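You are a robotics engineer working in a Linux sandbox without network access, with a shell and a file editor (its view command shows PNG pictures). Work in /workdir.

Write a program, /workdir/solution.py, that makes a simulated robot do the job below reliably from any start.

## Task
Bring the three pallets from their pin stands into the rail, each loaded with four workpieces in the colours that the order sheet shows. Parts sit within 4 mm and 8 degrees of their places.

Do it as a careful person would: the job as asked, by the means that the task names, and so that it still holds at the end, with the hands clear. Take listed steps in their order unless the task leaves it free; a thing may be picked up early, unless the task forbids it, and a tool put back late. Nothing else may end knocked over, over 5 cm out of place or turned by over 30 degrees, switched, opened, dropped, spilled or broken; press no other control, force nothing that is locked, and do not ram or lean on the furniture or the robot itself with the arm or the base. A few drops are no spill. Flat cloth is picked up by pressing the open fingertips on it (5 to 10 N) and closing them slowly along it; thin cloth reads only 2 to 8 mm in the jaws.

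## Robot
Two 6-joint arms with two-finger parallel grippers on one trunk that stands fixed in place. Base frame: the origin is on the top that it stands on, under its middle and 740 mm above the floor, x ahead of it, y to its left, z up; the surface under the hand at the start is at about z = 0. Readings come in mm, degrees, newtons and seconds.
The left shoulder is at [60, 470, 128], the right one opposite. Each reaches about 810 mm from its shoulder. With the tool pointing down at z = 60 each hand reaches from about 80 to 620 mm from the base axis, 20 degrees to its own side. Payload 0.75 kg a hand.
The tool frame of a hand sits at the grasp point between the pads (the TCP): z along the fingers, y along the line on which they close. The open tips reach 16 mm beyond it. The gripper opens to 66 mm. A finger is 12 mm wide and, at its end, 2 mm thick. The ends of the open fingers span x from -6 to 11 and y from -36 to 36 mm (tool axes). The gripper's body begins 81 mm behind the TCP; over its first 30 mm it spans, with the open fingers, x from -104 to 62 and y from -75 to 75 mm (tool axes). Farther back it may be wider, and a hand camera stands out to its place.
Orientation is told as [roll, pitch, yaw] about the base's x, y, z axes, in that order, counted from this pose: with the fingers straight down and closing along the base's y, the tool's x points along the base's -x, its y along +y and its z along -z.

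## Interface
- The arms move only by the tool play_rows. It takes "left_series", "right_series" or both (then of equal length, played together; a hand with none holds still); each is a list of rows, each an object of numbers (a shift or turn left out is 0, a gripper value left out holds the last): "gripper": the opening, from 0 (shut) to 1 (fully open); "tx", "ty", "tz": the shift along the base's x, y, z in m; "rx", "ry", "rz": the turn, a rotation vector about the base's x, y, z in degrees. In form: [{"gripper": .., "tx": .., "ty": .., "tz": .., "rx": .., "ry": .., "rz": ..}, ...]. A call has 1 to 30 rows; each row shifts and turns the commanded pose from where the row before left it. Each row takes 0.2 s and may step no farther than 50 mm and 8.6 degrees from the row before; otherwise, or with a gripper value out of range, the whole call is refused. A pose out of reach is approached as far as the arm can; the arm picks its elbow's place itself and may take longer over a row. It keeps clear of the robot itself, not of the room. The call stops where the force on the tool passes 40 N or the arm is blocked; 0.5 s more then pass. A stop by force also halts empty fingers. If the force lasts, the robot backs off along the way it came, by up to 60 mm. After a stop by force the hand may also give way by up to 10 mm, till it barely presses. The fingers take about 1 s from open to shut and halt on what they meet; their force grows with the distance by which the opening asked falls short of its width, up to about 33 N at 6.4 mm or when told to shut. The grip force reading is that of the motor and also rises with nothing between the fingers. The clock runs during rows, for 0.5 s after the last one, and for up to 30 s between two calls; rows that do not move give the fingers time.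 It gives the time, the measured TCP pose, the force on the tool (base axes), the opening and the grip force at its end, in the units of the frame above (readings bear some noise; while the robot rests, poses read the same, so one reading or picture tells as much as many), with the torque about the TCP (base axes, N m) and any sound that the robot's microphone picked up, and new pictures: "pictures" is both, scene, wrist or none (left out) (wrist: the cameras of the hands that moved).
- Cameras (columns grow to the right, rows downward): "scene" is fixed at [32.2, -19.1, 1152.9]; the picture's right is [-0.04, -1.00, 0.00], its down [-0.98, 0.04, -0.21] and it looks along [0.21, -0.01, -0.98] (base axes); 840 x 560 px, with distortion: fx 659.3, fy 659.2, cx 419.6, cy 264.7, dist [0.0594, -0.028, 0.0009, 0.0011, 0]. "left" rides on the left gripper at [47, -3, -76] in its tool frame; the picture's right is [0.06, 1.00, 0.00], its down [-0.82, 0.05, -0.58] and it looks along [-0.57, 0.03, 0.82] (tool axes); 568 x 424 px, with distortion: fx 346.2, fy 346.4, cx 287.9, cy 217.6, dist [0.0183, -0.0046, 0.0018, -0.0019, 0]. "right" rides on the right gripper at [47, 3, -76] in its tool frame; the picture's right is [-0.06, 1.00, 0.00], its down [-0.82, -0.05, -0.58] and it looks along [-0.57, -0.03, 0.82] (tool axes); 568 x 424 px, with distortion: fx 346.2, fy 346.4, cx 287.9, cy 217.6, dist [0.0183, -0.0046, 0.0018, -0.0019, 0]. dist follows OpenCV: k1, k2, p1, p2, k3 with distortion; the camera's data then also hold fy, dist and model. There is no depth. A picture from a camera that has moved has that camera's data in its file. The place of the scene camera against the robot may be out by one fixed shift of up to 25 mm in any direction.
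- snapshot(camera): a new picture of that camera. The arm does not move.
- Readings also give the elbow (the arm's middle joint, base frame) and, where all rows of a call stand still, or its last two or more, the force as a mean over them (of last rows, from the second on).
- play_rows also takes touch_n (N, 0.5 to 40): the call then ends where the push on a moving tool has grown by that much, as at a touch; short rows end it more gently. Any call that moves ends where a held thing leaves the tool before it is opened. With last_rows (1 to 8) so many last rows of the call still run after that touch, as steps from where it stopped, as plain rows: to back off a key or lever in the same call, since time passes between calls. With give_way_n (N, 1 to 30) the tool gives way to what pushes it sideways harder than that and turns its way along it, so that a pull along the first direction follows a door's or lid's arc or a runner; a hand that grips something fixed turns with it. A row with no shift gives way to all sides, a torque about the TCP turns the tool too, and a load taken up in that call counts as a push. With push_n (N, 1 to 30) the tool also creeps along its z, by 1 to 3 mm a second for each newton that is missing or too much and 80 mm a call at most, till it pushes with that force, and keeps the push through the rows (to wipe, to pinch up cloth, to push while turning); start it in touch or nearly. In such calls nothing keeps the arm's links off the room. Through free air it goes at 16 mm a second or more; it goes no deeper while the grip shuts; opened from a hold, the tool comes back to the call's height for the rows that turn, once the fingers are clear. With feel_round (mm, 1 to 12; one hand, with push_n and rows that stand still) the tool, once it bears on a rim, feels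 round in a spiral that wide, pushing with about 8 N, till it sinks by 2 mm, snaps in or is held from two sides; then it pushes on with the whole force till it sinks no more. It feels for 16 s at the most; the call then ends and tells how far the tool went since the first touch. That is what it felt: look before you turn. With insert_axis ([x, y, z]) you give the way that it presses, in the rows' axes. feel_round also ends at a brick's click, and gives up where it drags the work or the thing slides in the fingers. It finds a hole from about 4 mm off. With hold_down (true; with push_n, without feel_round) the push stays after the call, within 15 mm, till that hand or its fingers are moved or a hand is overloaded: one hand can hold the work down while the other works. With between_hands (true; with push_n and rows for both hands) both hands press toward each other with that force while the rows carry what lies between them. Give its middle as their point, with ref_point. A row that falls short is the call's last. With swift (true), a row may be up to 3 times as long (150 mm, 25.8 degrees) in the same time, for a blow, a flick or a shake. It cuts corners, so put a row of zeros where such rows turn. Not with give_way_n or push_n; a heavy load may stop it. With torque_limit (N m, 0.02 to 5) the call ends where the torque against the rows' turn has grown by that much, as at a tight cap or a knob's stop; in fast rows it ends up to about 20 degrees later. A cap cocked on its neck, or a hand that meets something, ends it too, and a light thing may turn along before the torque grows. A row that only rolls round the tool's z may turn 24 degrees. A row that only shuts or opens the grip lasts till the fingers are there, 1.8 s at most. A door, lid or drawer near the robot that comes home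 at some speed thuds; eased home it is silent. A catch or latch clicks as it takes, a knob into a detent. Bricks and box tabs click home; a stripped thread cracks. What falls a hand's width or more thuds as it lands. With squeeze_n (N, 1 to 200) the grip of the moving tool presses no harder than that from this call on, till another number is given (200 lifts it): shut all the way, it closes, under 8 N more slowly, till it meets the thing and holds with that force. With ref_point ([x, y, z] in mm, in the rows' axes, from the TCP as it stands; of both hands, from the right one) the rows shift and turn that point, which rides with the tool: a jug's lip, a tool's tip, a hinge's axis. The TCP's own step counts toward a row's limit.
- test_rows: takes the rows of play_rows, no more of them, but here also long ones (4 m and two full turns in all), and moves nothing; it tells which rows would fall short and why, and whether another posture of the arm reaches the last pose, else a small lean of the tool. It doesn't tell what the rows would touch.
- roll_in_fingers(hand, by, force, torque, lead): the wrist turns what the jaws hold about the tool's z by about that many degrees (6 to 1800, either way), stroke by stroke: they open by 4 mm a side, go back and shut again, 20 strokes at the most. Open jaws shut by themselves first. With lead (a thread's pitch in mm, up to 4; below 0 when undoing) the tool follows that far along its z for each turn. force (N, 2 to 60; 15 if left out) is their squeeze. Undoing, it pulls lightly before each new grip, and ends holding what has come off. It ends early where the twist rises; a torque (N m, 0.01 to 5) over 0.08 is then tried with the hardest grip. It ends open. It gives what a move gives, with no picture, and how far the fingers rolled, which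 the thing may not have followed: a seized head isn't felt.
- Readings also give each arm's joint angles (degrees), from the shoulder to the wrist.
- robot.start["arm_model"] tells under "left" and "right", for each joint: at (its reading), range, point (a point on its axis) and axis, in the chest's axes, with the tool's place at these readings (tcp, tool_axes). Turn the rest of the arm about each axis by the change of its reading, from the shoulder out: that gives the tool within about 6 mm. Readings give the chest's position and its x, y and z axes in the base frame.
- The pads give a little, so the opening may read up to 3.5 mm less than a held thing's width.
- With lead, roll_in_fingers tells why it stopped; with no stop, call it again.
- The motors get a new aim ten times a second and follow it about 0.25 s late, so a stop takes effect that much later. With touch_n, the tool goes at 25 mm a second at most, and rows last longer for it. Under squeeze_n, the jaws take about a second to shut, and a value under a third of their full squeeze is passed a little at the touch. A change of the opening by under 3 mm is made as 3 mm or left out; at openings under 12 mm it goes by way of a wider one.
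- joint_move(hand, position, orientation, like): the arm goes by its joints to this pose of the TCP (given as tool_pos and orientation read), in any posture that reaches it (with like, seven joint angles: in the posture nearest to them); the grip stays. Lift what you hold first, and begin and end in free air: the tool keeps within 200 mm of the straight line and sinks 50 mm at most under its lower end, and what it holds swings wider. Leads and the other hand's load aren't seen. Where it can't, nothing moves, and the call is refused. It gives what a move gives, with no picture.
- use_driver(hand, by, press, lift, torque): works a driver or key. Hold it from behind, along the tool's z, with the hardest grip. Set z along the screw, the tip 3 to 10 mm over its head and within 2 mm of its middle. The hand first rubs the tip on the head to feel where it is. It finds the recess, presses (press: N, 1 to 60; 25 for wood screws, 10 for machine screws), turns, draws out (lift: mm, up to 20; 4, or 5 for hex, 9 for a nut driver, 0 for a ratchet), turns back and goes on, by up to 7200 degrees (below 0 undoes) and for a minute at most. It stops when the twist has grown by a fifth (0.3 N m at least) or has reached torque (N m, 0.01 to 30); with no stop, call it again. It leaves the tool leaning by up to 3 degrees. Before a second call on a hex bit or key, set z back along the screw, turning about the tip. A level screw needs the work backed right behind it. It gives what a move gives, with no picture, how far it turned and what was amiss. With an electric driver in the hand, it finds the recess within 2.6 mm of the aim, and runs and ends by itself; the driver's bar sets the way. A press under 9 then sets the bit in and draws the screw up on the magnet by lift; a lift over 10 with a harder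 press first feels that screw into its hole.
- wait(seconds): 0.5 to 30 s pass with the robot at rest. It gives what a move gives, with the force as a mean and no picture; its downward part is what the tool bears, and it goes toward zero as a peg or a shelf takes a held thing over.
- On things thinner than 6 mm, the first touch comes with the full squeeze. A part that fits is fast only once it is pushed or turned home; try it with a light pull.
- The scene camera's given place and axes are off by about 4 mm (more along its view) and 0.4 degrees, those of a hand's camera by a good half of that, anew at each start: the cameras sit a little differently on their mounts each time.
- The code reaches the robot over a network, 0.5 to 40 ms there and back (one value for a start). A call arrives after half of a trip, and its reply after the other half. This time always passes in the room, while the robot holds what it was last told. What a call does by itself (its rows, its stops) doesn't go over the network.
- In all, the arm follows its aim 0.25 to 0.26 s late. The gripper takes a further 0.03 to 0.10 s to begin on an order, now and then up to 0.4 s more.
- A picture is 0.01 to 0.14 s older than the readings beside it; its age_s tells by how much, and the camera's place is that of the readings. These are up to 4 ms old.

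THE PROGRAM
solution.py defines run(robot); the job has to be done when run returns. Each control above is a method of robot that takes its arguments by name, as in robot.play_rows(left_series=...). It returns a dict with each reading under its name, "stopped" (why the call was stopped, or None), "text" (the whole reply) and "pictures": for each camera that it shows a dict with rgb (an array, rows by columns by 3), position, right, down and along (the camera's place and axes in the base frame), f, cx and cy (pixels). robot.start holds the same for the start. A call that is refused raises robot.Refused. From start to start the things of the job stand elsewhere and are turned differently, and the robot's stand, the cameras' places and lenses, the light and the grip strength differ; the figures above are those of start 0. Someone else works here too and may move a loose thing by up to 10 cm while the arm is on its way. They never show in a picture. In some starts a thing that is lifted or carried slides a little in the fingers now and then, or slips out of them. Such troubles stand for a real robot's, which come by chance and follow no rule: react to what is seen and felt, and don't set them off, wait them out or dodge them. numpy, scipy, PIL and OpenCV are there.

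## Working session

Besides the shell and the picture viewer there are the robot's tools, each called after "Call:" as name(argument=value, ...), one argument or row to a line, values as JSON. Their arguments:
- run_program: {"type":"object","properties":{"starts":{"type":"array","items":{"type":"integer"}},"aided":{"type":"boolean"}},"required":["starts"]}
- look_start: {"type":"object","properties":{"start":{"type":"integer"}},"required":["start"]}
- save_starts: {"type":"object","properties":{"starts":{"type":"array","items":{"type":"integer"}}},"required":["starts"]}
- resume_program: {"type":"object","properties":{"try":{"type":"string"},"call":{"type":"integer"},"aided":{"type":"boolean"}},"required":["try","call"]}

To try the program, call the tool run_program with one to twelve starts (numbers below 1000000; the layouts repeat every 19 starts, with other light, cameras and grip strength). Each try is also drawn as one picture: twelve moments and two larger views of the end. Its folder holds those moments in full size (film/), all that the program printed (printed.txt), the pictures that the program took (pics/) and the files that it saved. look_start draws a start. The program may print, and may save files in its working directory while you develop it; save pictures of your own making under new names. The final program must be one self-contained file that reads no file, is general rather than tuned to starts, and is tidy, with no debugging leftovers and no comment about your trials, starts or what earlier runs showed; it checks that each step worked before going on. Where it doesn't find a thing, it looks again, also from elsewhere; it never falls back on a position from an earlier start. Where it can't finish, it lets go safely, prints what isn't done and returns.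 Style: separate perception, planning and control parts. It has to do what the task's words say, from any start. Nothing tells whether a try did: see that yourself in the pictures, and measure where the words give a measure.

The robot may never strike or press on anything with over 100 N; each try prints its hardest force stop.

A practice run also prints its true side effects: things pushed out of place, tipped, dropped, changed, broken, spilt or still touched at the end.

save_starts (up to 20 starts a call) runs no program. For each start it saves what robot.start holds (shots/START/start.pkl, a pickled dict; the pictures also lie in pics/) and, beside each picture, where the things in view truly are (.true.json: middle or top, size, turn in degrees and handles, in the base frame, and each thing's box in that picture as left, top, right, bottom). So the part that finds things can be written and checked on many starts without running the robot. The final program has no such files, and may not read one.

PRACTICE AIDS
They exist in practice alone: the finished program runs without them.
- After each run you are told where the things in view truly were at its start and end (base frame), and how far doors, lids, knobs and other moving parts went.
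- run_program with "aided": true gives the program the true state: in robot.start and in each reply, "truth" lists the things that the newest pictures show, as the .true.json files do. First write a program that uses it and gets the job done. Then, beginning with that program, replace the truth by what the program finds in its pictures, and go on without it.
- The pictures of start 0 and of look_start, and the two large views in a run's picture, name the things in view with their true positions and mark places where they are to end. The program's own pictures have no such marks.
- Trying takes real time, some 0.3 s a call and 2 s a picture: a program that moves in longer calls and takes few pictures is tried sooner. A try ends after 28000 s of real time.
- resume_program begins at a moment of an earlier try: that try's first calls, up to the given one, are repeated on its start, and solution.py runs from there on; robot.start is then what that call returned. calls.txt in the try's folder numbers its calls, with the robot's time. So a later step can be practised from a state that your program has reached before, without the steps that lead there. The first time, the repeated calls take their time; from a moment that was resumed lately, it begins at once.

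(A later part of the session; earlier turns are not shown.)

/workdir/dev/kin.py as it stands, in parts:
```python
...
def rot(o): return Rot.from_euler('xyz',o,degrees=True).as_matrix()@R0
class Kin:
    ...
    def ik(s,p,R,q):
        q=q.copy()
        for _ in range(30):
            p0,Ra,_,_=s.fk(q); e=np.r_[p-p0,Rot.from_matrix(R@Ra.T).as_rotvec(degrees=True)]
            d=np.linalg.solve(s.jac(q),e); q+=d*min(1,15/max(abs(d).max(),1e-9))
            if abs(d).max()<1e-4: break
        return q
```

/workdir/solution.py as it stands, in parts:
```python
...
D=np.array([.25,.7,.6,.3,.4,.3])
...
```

View /workdir/tmp/a.png

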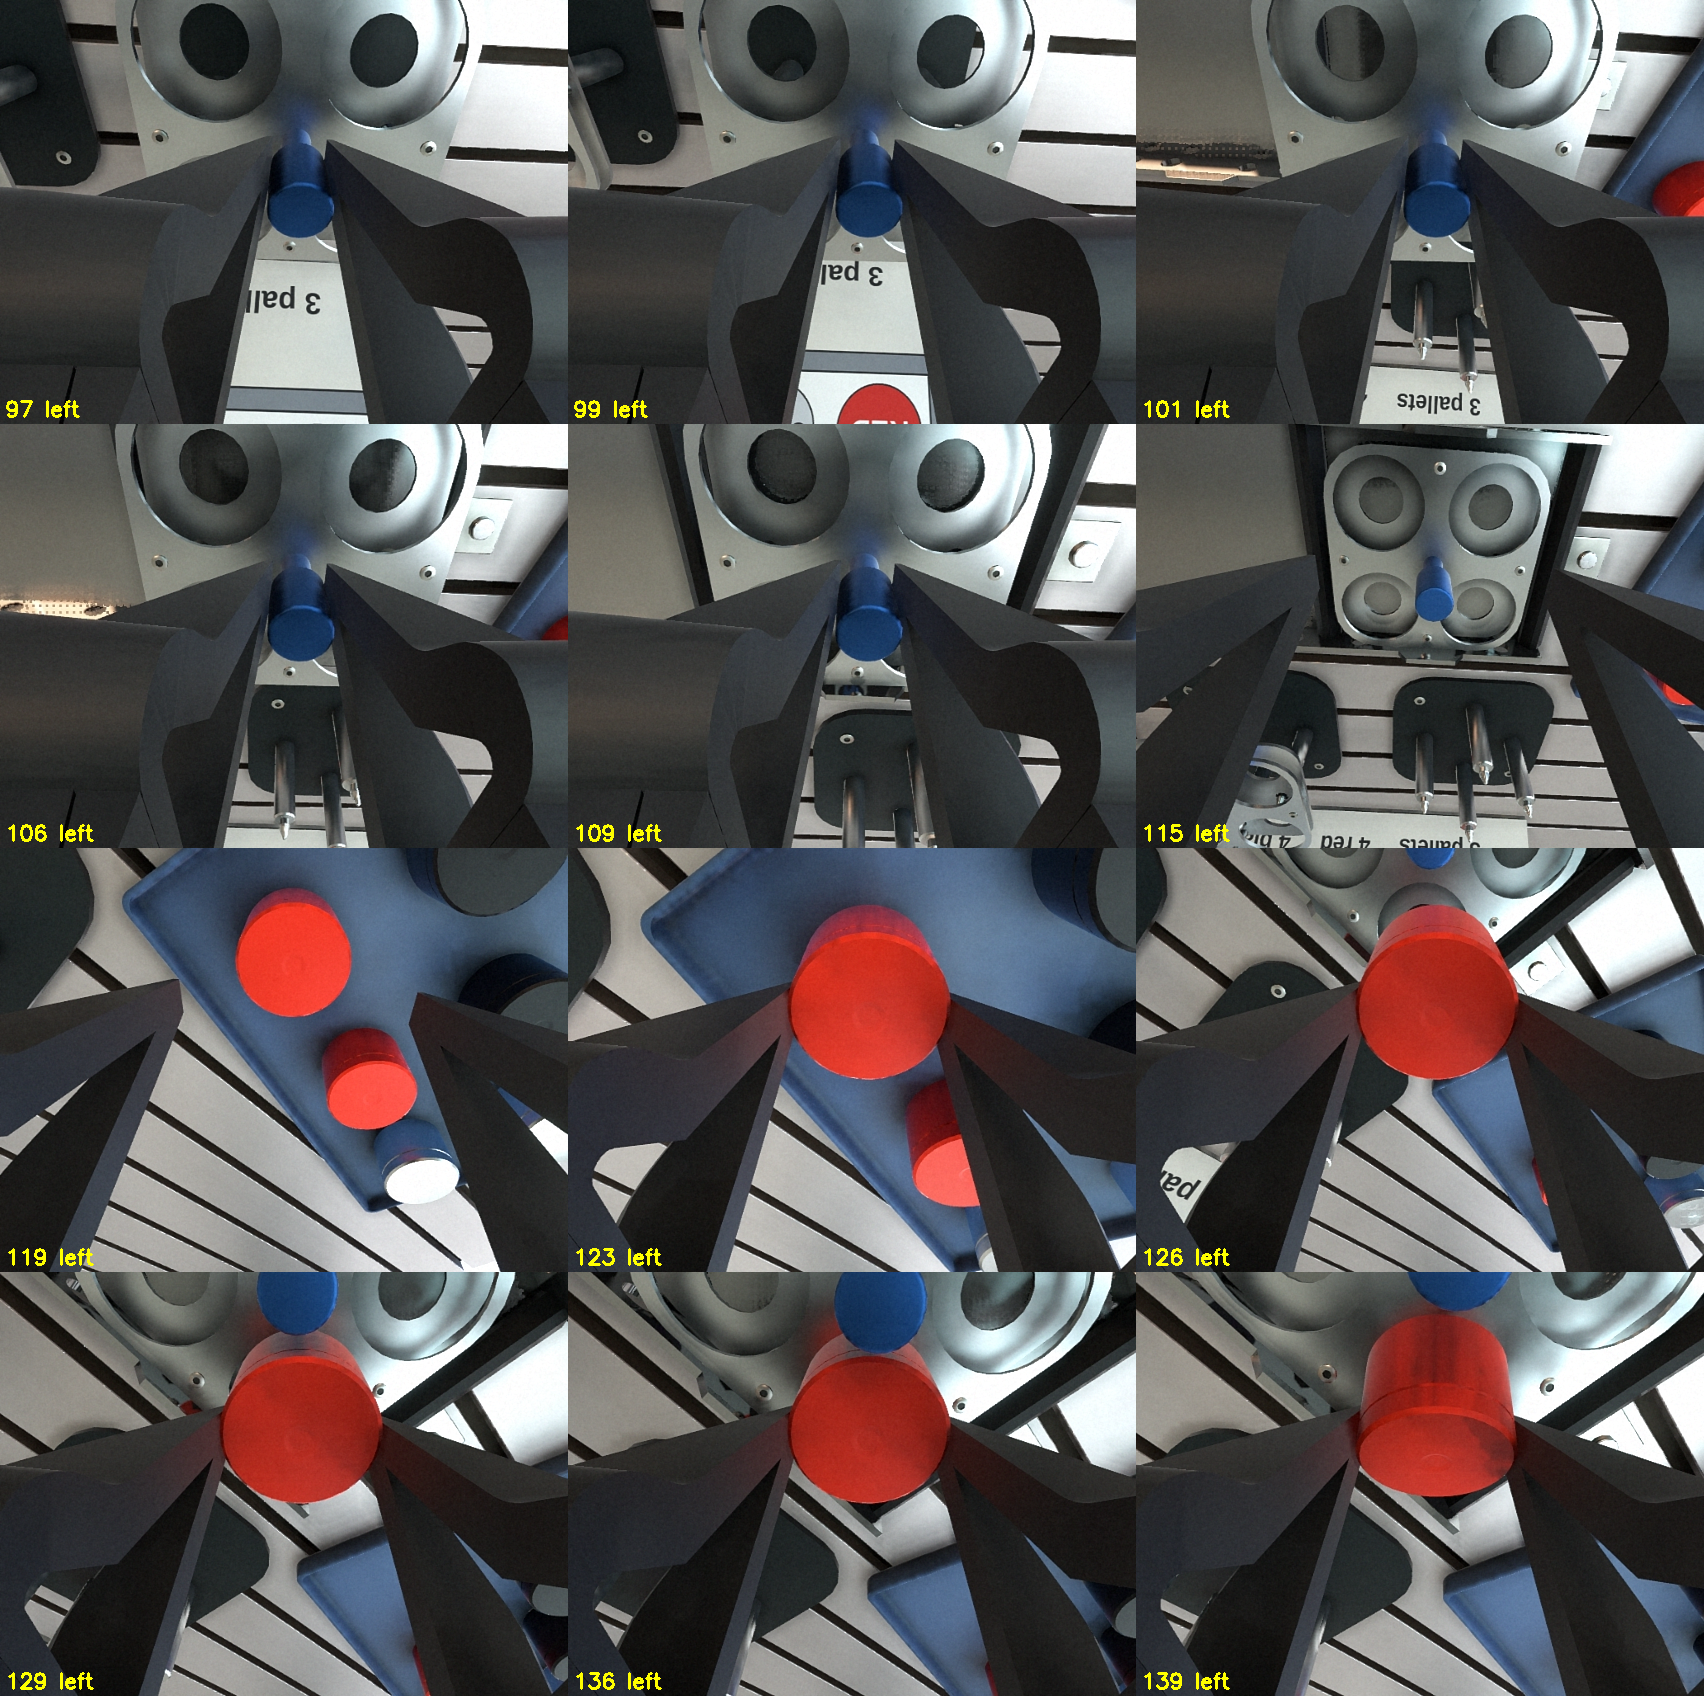

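View /workdir/tmp/b.png

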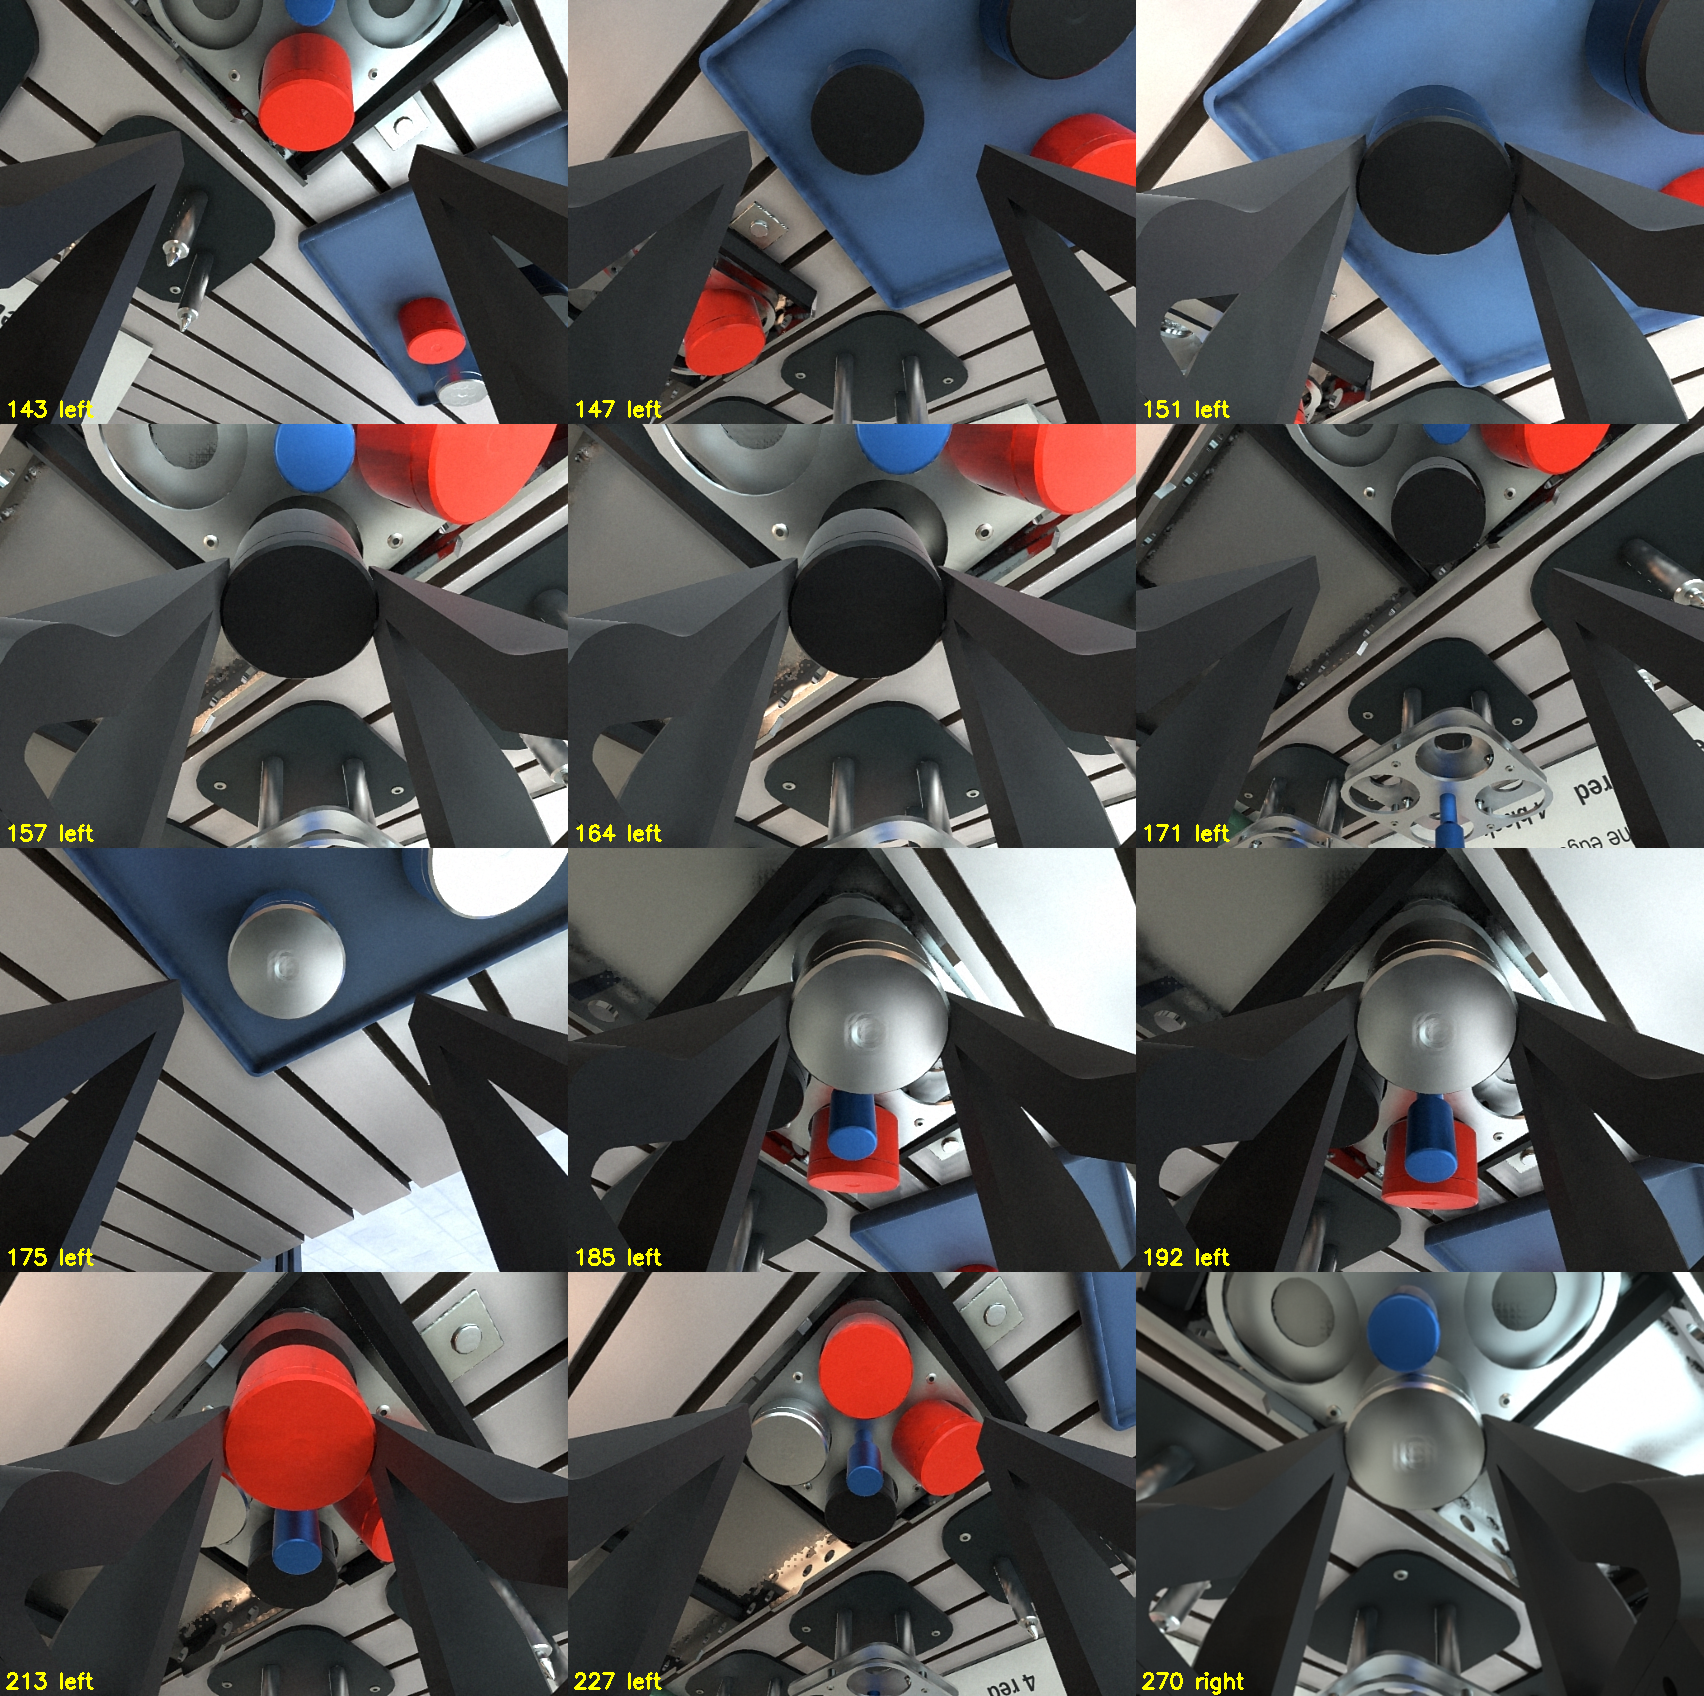

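```bash
cd /workdir && cat > dev/t11.py <<'EOF'
import sys,time; sys.path.insert(0,'dev')
from kin import *
np.set_printoptions(precision=2,suppress=True,linewidth=200,floatmode='fixed')
log=pickle.load(open('runs/004_start0/log.pkl','rb'))
K={h:Kin(log[0][2],h) for h in('left','right')}; D={h:[] for h in K}
for h in K:
    pq=pc=K[h].at
    for i,(n,k,o) in enumerate(log[:319]):
        if i==0 or h+'_tool_pos' not in o: continue
        q=np.array(o[h+'_joint angles'])[J6]
        qm=K[h].ik(np.array(o[h+'_tool_pos']),rot(o[h+'_orientation']),q); qc=K[h].ik(*k['cmd'][h],q)
        if h+'_series' in k or n=='wait': D[h].append((i,k['tag'],qm,qc,qm-pq,qc-pc,o[h+'_finger_gap']))
        pq,pc=qm,qc
pickle.dump(D,open('tmp/fr.pkl','wb'))
for i,tag,q,qc,dq,dc,g in D['left'][:36]: print(i,tag,'dcmd',dc.round(1),'dq',dq,'lag',qc-q)
EOF
python3 dev/t11.py | sed 's/  */ /g'
```

```text
1 fr0 dcmd [ 41.80 18.10 10.30 0.70 -26.90 87.40] dq [ 42.11 18.19 10.64 -0.19 -25.90 87.86] lag [-0.34 -0.13 -0.31 0.84 -0.99 -0.45]
2 fr dcmd [ 0.30 -1.00 -2.00 -1.50 0.90 1.20] dq [ 0.21 0.00 -2.20 -1.45 0.83 0.98] lag [-0.27 -1.14 -0.13 0.84 -0.88 -0.19]
3 fr dcmd [-0.10 2.00 2.20 2.80 0.00 -2.70] dq [ 0.02 0.96 1.63 2.70 -0.21 -2.03] lag [-0.36 -0.08 0.45 0.89 -0.66 -0.89]
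4 fr dcmd [ 0.50 -3.10 0.80 -2.30 0.10 1.60] dq [ 0.14 -1.94 0.64 -1.72 0.24 0.46] lag [ 0.00 -1.21 0.63 0.34 -0.75 0.27]
5 fr dcmd [-1.10 1.70 -3.10 -0.20 -0.60 0.30] dq [-0.49 0.67 -2.07 -0.57 -0.42 0.83] lag [-0.62 -0.17 -0.38 0.76 -0.92 -0.24]
6 fr dcmd [ 0.60 -0.20 4.30 2.60 0.00 0.00] dq [ 0.24 -0.05 3.81 2.50 -0.61 0.32] lag [-0.23 -0.30 0.08 0.82 -0.26 -0.55]
7 fr dcmd [ 0.10 0.00 -3.80 -0.80 -0.50 -1.00] dq [ 0.29 0.16 -3.34 -0.94 -0.02 -0.52] lag [-0.37 -0.44 -0.38 0.98 -0.72 -1.05]
8 fr dcmd [-0.40 2.20 3.50 -1.10 0.10 0.00] dq [-0.04 1.92 2.87 -0.73 -0.12 -0.34] lag [-0.74 -0.15 0.27 0.63 -0.46 -0.68]
9 fr dcmd [ 0.20 -2.40 -2.40 1.60 -1.00 0.90] dq [-0.05 -1.40 -1.77 1.39 -0.79 0.34] lag [-0.47 -1.18 -0.35 0.83 -0.70 -0.12]
10 fr dcmd [-1.00 2.20 1.70 -2.00 1.90 -1.70] dq [-0.81 1.33 1.02 -1.80 1.65 -1.07] lag [-0.68 -0.33 0.37 0.68 -0.40 -0.74]
11 fr dcmd [ 0.50 -3.00 -1.50 1.70 -1.90 -0.00] dq [ 0.04 -1.92 -0.77 1.23 -1.82 -0.02] lag [-0.22 -1.41 -0.35 1.11 -0.52 -0.74]
12 fr dcmd [ 0.10 0.20 -1.60 -0.60 0.20 1.90] dq [ 0.14 -0.09 -1.34 -0.42 -0.03 1.16] lag [-0.22 -1.11 -0.59 0.88 -0.29 -0.04]
13 fr dcmd [-0.40 3.30 1.20 -1.40 1.00 0.80] dq [-0.12 2.41 0.12 -1.13 1.02 0.87] lag [-0.51 -0.25 0.50 0.59 -0.32 -0.15]
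14 fr dcmd [ 0.50 0.10 0.60 1.00 -0.00 0.20] dq [0.06 0.26 0.38 0.66 0.38 0.37] lag [-0.09 -0.45 0.72 0.89 -0.72 -0.31]
15 fr dcmd [ 1.00 -2.20 1.10 0.20 -0.30 -0.60] dq [ 0.91 -1.27 1.25 0.22 -0.43 -0.17] lag [ 0.02 -1.36 0.60 0.89 -0.56 -0.77]
16 wait dcmd [0.00 0.00 0.00 0.00 0.00 0.00] dq [ 0.03 -0.02 0.03 0.00 -0.00 0.03] lag [-0.01 -1.34 0.57 0.89 -0.56 -0.80]
17 wait dcmd [ 0.00 0.00 -0.00 0.00 0.00 0.00] dq [ 0.03 -0.05 0.01 0.01 0.14 -0.07] lag [-0.04 -1.28 0.56 0.87 -0.70 -0.73]
18 fr0 dcmd [ 7.00 23.00 -35.70 0.40 9.50 -83.70] dq [ 6.67 21.80 -34.18 1.10 8.40 -83.85] lag [ 0.30 -0.10 -0.93 0.16 0.35 -0.58]
19 fr dcmd [-0.20 1.00 0.90 1.30 -1.20 0.70] dq [ 0.03 0.91 0.14 1.37 -1.03 -0.14] lag [ 0.09 0.02 -0.14 0.09 0.23 0.25]
20 fr dcmd [ 1.00 1.00 -3.10 -0.20 2.60 0.70] dq [ 0.63 0.98 -2.04 -0.13 2.33 0.51] lag [ 0.49 0.07 -1.16 0.01 0.49 0.42]
21 fr dcmd [-1.60 0.00 3.90 -0.10 -1.50 -2.20] dq [-0.83 0.12 2.97 -0.24 -1.43 -1.69] lag [-0.23 -0.03 -0.28 0.13 0.42 -0.07]
22 fr dcmd [ 1.30 -0.20 -2.70 -0.90 -0.10 2.10] dq [ 0.68 0.07 -2.05 -0.67 0.07 1.78] lag [ 0.39 -0.31 -0.98 -0.06 0.24 0.25]
23 fr dcmd [-1.50 -0.80 1.50 -1.50 0.80 -2.70] dq [-1.03 -0.05 0.87 -1.46 0.32 -2.19] lag [-0.10 -1.10 -0.32 -0.13 0.75 -0.31]
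24 fr dcmd [ 1.40 -1.00 1.40 0.10 0.40 0.20] dq [ 0.90 -0.82 1.29 0.01 0.36 -0.01] lag [ 0.43 -1.25 -0.22 -0.02 0.76 -0.15]
25 fr dcmd [-0.80 -0.40 0.20 1.50 -1.70 0.50] dq [-0.10 -0.15 -0.03 1.31 -0.79 0.07] lag [-0.30 -1.46 -0.03 0.15 -0.20 0.30]
26 fr dcmd [ 1.10 -0.90 -3.70 -0.80 1.00 0.90] dq [ 0.51 -0.98 -2.96 -0.95 0.46 0.93] lag [ 0.28 -1.38 -0.77 0.27 0.32 0.31]
27 fr dcmd [-0.20 1.50 0.70 0.40 0.70 0.20] dq [ 0.02 0.20 -0.01 0.40 0.83 0.29] lag [ 0.10 -0.11 -0.04 0.25 0.18 0.23]
28 fr dcmd [ 0.30 -0.80 1.20 0.50 0.10 -1.40] dq [-0.00 -0.09 1.06 0.57 0.02 -0.95] lag [ 0.40 -0.86 0.07 0.22 0.25 -0.25]
29 fr dcmd [-1.10 2.40 -2.20 0.70 -1.30 2.10] dq [-0.48 1.72 -1.67 0.64 -0.88 1.35] lag [-0.23 -0.21 -0.51 0.27 -0.17 0.45]
30 fr dcmd [-0.80 -2.40 0.20 -0.50 -0.40 -0.40] dq [-0.78 -1.04 -0.02 -0.24 -0.44 0.24] lag [-0.24 -1.56 -0.33 -0.00 -0.16 -0.17]
31 fr dcmd [ 1.90 -1.00 3.50 -1.80 0.30 -0.80] dq [ 1.25 -1.09 2.72 -1.75 0.25 -0.77] lag [ 0.38 -1.52 0.41 -0.03 -0.08 -0.22]
32 fr dcmd [-0.90 3.70 -0.40 0.70 -0.30 1.30] dq [-0.26 2.00 0.61 0.42 -0.94 0.87] lag [-0.27 0.22 -0.59 0.30 0.53 0.21]
33 wait dcmd [0.00 0.00 0.00 0.00 0.00 0.00] dq [-0.01 -0.01 0.06 -0.00 -0.05 -0.01] lag [-0.26 0.23 -0.64 0.30 0.58 0.21]
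34 wait dcmd [-0.00 0.00 -0.00 0.00 0.00 0.00] dq [-0.06 0.07 -0.05 0.03 0.08 -0.06] lag [-0.21 0.16 -0.59 0.28 0.50 0.27]
35 fr0 dcmd [-52.50 -44.10 50.20 0.00 -7.70 -7.90] dq [-52.59 -43.83 49.26 0.36 -7.18 -7.38] lag [-0.09 -0.10 0.33 -0.09 -0.07 -0.21]
36 fr dcmd [ 0.80 0.00 -0.70 1.50 -0.60 -1.00] dq [ 0.28 0.04 0.03 1.41 -0.27 -0.97] lag [ 0.39 -0.09 -0.38 -0.02 -0.35 -0.20]
```

```bash
cd /workdir; ls -la . dev runs tmp; cat solution.py
```

```text
.:
total 44
drwxr-xr-x  8 agent agent 4096 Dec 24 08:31 .
drwxr-xr-x 22 root  root  4096 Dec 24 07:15 ..
drwxr-xr-x  2 agent agent 4096 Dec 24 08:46 dev
drwxr-xr-x  2 agent agent 4096 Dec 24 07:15 pics
drwxr-xr-x  5 agent agent 4096 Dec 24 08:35 runs
drwxr-xr-x 21 agent agent 4096 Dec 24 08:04 shots
-rw-r--r--  1 agent agent 7676 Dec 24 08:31 solution.py
drwxr-xr-x  3 agent agent 4096 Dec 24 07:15 start0
drwxr-xr-x  2 agent agent 4096 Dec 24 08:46 tmp

dev:
total 72
drwxr-xr-x 2 agent agent 4096 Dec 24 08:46 .
drwxr-xr-x 8 agent agent 4096 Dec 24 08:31 ..
-rw-r--r-- 1 agent agent 1799 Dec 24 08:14 explore_head.py
-rw-r--r-- 1 agent agent 2646 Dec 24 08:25 groove.py
-rw-r--r-- 1 agent agent 1209 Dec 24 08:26 kin.py
-rw-r--r-- 1 agent agent 1405 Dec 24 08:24 lib0.py
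-rw-r--r-- 1 agent agent  869 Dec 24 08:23 mont.py
-rw-r--r-- 1 agent agent  994 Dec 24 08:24 t1.py
-rw-r--r-- 1 agent agent 1352 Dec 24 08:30 t10.py
-rw-r--r-- 1 agent agent  791 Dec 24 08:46 t11.py
-rw-r--r-- 1 agent agent  685 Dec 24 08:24 t2.py
-rw-r--r-- 1 agent agent 1171 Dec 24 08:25 t3.py
-rw-r--r-- 1 agent agent 3687 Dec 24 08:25 t4.py
-rw-r--r-- 1 agent agent  720 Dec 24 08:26 t5.py
-rw-r--r-- 1 agent agent 1883 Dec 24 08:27 t6.py
-rw-r--r-- 1 agent agent  427 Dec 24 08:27 t7.py
-rw-r--r-- 1 agent agent 3534 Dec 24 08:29 t8.py
-rw-r--r-- 1 agent agent  970 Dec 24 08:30 t9.py

runs:
total 20
drwxr-xr-x 5 agent agent 4096 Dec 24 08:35 .
drwxr-xr-x 8 agent agent 4096 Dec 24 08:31 ..
drwxr-xr-x 3 agent agent 4096 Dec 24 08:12 002_start17
drwxr-xr-x 4 agent agent 4096 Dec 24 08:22 003_start0
drwxr-xr-x 4 agent agent 4096 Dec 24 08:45 004_start0

tmp:
total 26008
drwxr-xr-x 2 agent agent    4096 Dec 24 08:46 .
drwxr-xr-x 8 agent agent    4096 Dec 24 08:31 ..
-rw-r--r-- 1 agent agent 4357259 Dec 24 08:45 a.png
-rw-r--r-- 1 agent agent 4435993 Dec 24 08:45 b.png
-rw-r--r-- 1 agent agent  108571 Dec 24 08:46 fr.pkl
-rw-r--r-- 1 agent agent 4453849 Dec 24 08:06 m0.png
-rw-r--r-- 1 agent agent 4470400 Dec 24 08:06 m1.png
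-rw-r--r-- 1 agent agent 4443731 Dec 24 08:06 m2.png
-rw-r--r-- 1 agent agent    2534 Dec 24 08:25 v3.pkl
-rw-r--r-- 1 agent agent    1981 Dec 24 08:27 v3b.pkl
-rw-r--r-- 1 agent agent 1642702 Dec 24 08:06 z0.png
-rw-r--r-- 1 agent agent 2686434 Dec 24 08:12 z1.png
import numpy as np, pickle, time, os
from scipy.spatial.transform import Rotation as Rot
R0=np.diag([-1.,1,-1])
def rot(o): return Rot.from_euler('xyz',o,degrees=True).as_matrix()@R0
class Rec:
    def __init__(s,robot):
        s.r=robot; s.log=[('start',{},robot.start)]; s.last=robot.start
        s.cmd={h:(np.array(robot.start[h+'_tool_pos']),rot(robot.start[h+'_orientation'])) for h in('left','right')}
    def call(s,name,tag='',**k):
        t=time.time()
        o=getattr(s.r,name)(**k)
        s.log.append((name,dict(k,tag=tag,cmd={h:(v[0].copy(),v[1].copy()) for h,v in s.cmd.items()}),o))
        if 'left_tool_pos' in o: s.last=o
        s.dt=time.time()-t
        return o
    def go(s,h,p,o,pic='none',g=None,step=30,tag='',hold=2,**kw):
        p=np.array(p,float);R=rot(o);p0,Ra=s.cmd[h]
        rv=Rot.from_matrix(R@Ra.T).as_rotvec(degrees=True);d=p-p0
        n=int(max(1,np.ceil(np.linalg.norm(d)/step),np.ceil(np.linalg.norm(rv)/7)))
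        row=dict(tx=d[0]/n/1e3,ty=d[1]/n/1e3,tz=d[2]/n/1e3,rx=rv[0]/n,ry=rv[1]/n,rz=rv[2]/n)
        row={k:float(v) for k,v in row.items()}
        if g is not None: row['gripper']=g
        rows=[dict(row) for _ in range(n)]+[{'tx':0.0} for _ in range(hold)]
        s.cmd[h]=(p,R)
        while rows:
            part,rows=rows[:30],rows[30:]
            k=dict(kw)
            if pic!='none' and not rows: k['pictures']=pic
            out=s.call('play_rows',tag=tag,**{h+'_series':part},**k)
        print(len(s.log)-1,tag,h,'cmd',p.round(1),np.round(o,1),'err',(np.array(out[h+'_tool_pos'])-p).round(1),'ori',out[h+'_orientation'],'F',out[h+'_wrist_force'],'gap',out[h+'_finger_gap'],out[h+'_grasp_force'],'t',out['t'],'stop',out['stopped'],'real %.1f'%s.dt)
        return out
    def save(s): pickle.dump(s.log,open('log.pkl','wb'))
R0=np.diag([-1.,1,-1]); J6=[0,1,3,4,5,6]
def rot(o): return Rot.from_euler('xyz',o,degrees=True).as_matrix()@R0
class Kin:
    def __init__(s,start,h):
        m=start['arm_model'][h]; c=np.array(start['chest position'])*0+[0,0,128]
        s.at=np.array(m['at'])[J6]; s.pt=np.array(m['point'])[J6]+c; a=np.array(m['axis'])[J6]; s.ax=a/np.linalg.norm(a,axis=1)[:,None]
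        s.tcp=np.array(m['tcp'])+c; u,_,vt=np.linalg.svd(np.array(m['tool_axes']).T); s.R=u@vt
    def fk(s,q):
        R=np.eye(3); t=np.zeros(3); A=[];P=[]
        for a,p,d in zip(s.ax,s.pt,q-s.at):
            A.append(R@a); P.append(R@p+t)
            Q=Rot.from_rotvec(a*d,degrees=True).as_matrix(); t=t+R@(p-Q@p); R=R@Q
        return R@s.tcp+t,R@s.R,np.array(A),np.array(P)
    def jac(s,q,point=None):
        p,R,A,P=s.fk(q); p=p if point is None else point
        return np.r_[np.cross(A,p-P).T*np.pi/180,A.T]
    def ik(s,p,R,q):
        q=q.copy()
        for _ in range(30):
            p0,Ra,_,_=s.fk(q); e=np.r_[p-p0,Rot.from_matrix(R@Ra.T).as_rotvec(degrees=True)]
            d=np.linalg.solve(s.jac(q),e); q+=d*min(1,15/max(abs(d).max(),1e-9))
            if abs(d).max()<1e-4: break
        return q
TH={'left':np.array([0.55,-1.34,1.02,-0.12,-1.06,0.03,0.54,-0.46,0.01]),'right':np.array([0.58,1.14,-0.82,-2.93,1.27,-1.07,-0.19,-0.24,0.02])}
D=np.array([.25,.7,.6,.3,.4,.3])
class Sv:
    def __init__(s,r,h):
        s.r=r;s.h=h;s.K=Kin(r.last if 'arm_model' in r.last else r.log[0][2],h); s.dir=np.zeros(6)
    def q(s):
        o=s.r.last; return s.K.ik(np.array(o[s.h+'_tool_pos']),rot(o[s.h+'_orientation']),np.array(o[s.h+'_joint angles'])[J6])
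    def delta(s,q):
        p,R,A,P=s.K.fk(q); g=np.array([np.cross(p-R[:,2]*130-P[j],[0,0,-1])@A[j] for j in range(6)])/300
        d=TH[s.h][:6].copy(); d[[1,2,4]]+=TH[s.h][6:]*g[[1,2,4]]; return d
    def want(s,p,yaw):
        q=s.K.ik(np.array(p,float),rot([0,0,yaw]),s.q()); return q-s.delta(q)
    def qc(s): return s.K.ik(*s.r.cmd[s.h],s.q())
    def goq(s,qc,**k):
        p,R,_,_=s.K.fk(qc); d=qc-s.qc(); s.dir=np.where(abs(d)>.02,np.sign(d),s.dir)
        return s.r.go(s.h,p,Rot.from_matrix(R@R0).as_euler('xyz',degrees=True),**k)
    def err(s,p,yaw): 
        q=s.q(); return s.K.fk(q+s.delta(q))[0]-p
    def go(s,p,yaw,n=0,**k):
        qs=s.want(p,yaw); pic=k.pop('pic','none')
        for it in range(n+1):
            e=qs-s.q(); qc=s.qc()
            if it and np.linalg.norm(s.err(p,yaw))<0.5: break
            act=abs(e)>np.array([.03,.04,.05,.08,.08,.3])
            sg=np.sign(e); new=qc+np.where(act,e+np.where(sg!=s.dir,sg*D*1.5,0),0)
            o=s.goq(new,**k); k['step']=2
            print('     true err',s.err(p,yaw).round(2))
        if pic!='none': s.r.call('play_rows',tag=k.get('tag','')+' pic',pictures=pic,**{s.h+'_series':[{'tx':0.0}]})
    def grip(s,g,pic='none',**k):
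        if pic!='none': k['pictures']=pic
        o=s.r.call('play_rows',tag='grip',**{s.h+'_series':[{'gripper':g},{'tx':0.0},{'tx':0.0}]},**k)
        print(len(s.r.log)-1,'grip',g,o[s.h+'_finger_gap'],o[s.h+'_grasp_force'],o[s.h+'_tool_pos'],o[s.h+'_wrist_force'],o['t'],o['stopped'],[l for l in o['text'].split('\n') if 'sound' in l])
def run(robot):
    r=Rec(robot); rng=np.random.default_rng(0)
    try:
        L=Sv(r,'left');Rr=Sv(r,'right')
        for S,places in((L,[([260,200,150],45),([280,60,150],-45),([300,430,150],0)]),(Rr,[([240,-70,150],45),([280,40,150],-45)])):
            for p,yaw in places:
                S.go(p,yaw,tag='fr0'); q0=S.qc()
                for k in range(14): S.goq(q0+rng.uniform(-1,1,6)*[1,2.2,2.2,1.5,1.5,1.5],step=3,tag='fr',hold=2)
                for w in(1,3): r.call('wait',tag='wait',seconds=w)
            S.go([300,S.K.pt[0][1]*.9,200],0)
        for S,py,by,wps in((L,235,199,[((315,353),(1,1)),((246,366),(1,-1)),((342,490),(-1,-1)),((329,421),(-1,1))]),(Rr,-85,-49,[((364,-207),(1,1)),((411,-295),(-1,1))])):
            S.go([410,py,200],0,tag='p0'); S.go([408,py,140],0,n=2,tag='p1',pic='wrist')
            S.go([412,py,104],0,n=3,step=10,tag='p2'); S.grip(0.0,'wrist')
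            S.go([412,py,130],0,step=6,tag='lift',pic='wrist')
            S.go([262,by,110],0,step=20,tag='carry',pic='wrist')
            S.go([262,by,82],0,n=3,step=8,tag='hover',pic='wrist')
            S.go([262,by,58],0,n=1,step=5,tag='down',pic='wrist')
            S.go([262,by,50],0,step=2,tag='down2')
            S.grip(0.5); S.go([262,by,100],0,step=10,tag='up'); S.grip(1.0); S.go([240,by,110],0,tag='look',pic='both')
            for w,(sx,sy) in wps:
                yaw=45*sx*sy; off=2*np.array([np.cos(np.radians(yaw)),np.sin(np.radians(yaw))]); w=np.array(w)+off
                S.go([*w,110],yaw,tag='w0'); S.go([*w,75],yaw,n=1,tag='w1',pic='wrist')
                S.go([*w,36],yaw,n=2,step=10,tag='w2'); S.grip(0.0,'wrist')
                S.go([*w,110],yaw,step=15,tag='wlift')
                t=np.array([260+27*sx,by+27*sy])+off
                S.go([*t,110],yaw,tag='wcarry',pic='wrist')
                S.go([*t,62],yaw,n=1,step=10,tag='whover',pic='wrist')
                S.go([*t,52],yaw,n=5,step=3,tag='wlow',pic='wrist')
                S.go([*t,45],yaw,step=2,tag='win'); S.go([*t,39],yaw,step=2,tag='win2',pic='wrist')
                S.grip(46/66); S.go([*t,70],yaw,step=6,tag='wup'); S.go([*t,110],yaw,g=1.0,tag='wup2',pic='wrist')
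            S.go([300,S.K.pt[0][1]*.9,200],0)
        r.call('snapshot',camera='scene')
        S=Rr; S.go([200,-250,60],0); S.grip(0.0); S.go([200,-250,25],0,step=8,n=1)
        o=r.go('right',r.cmd['right'][0]-[0,0,30],Rot.from_matrix(r.cmd['right'][1]@R0).as_euler('xyz',degrees=True),step=2,tag='touch',touch_n=4); print(o['text'][:300])
        for k in range(5): r.go('right',r.cmd['right'][0]+[0,0,4*k],Rot.from_matrix(r.cmd['right'][1]@R0).as_euler('xyz',degrees=True),step=2,tag='after')
    finally:
        r.save()
```

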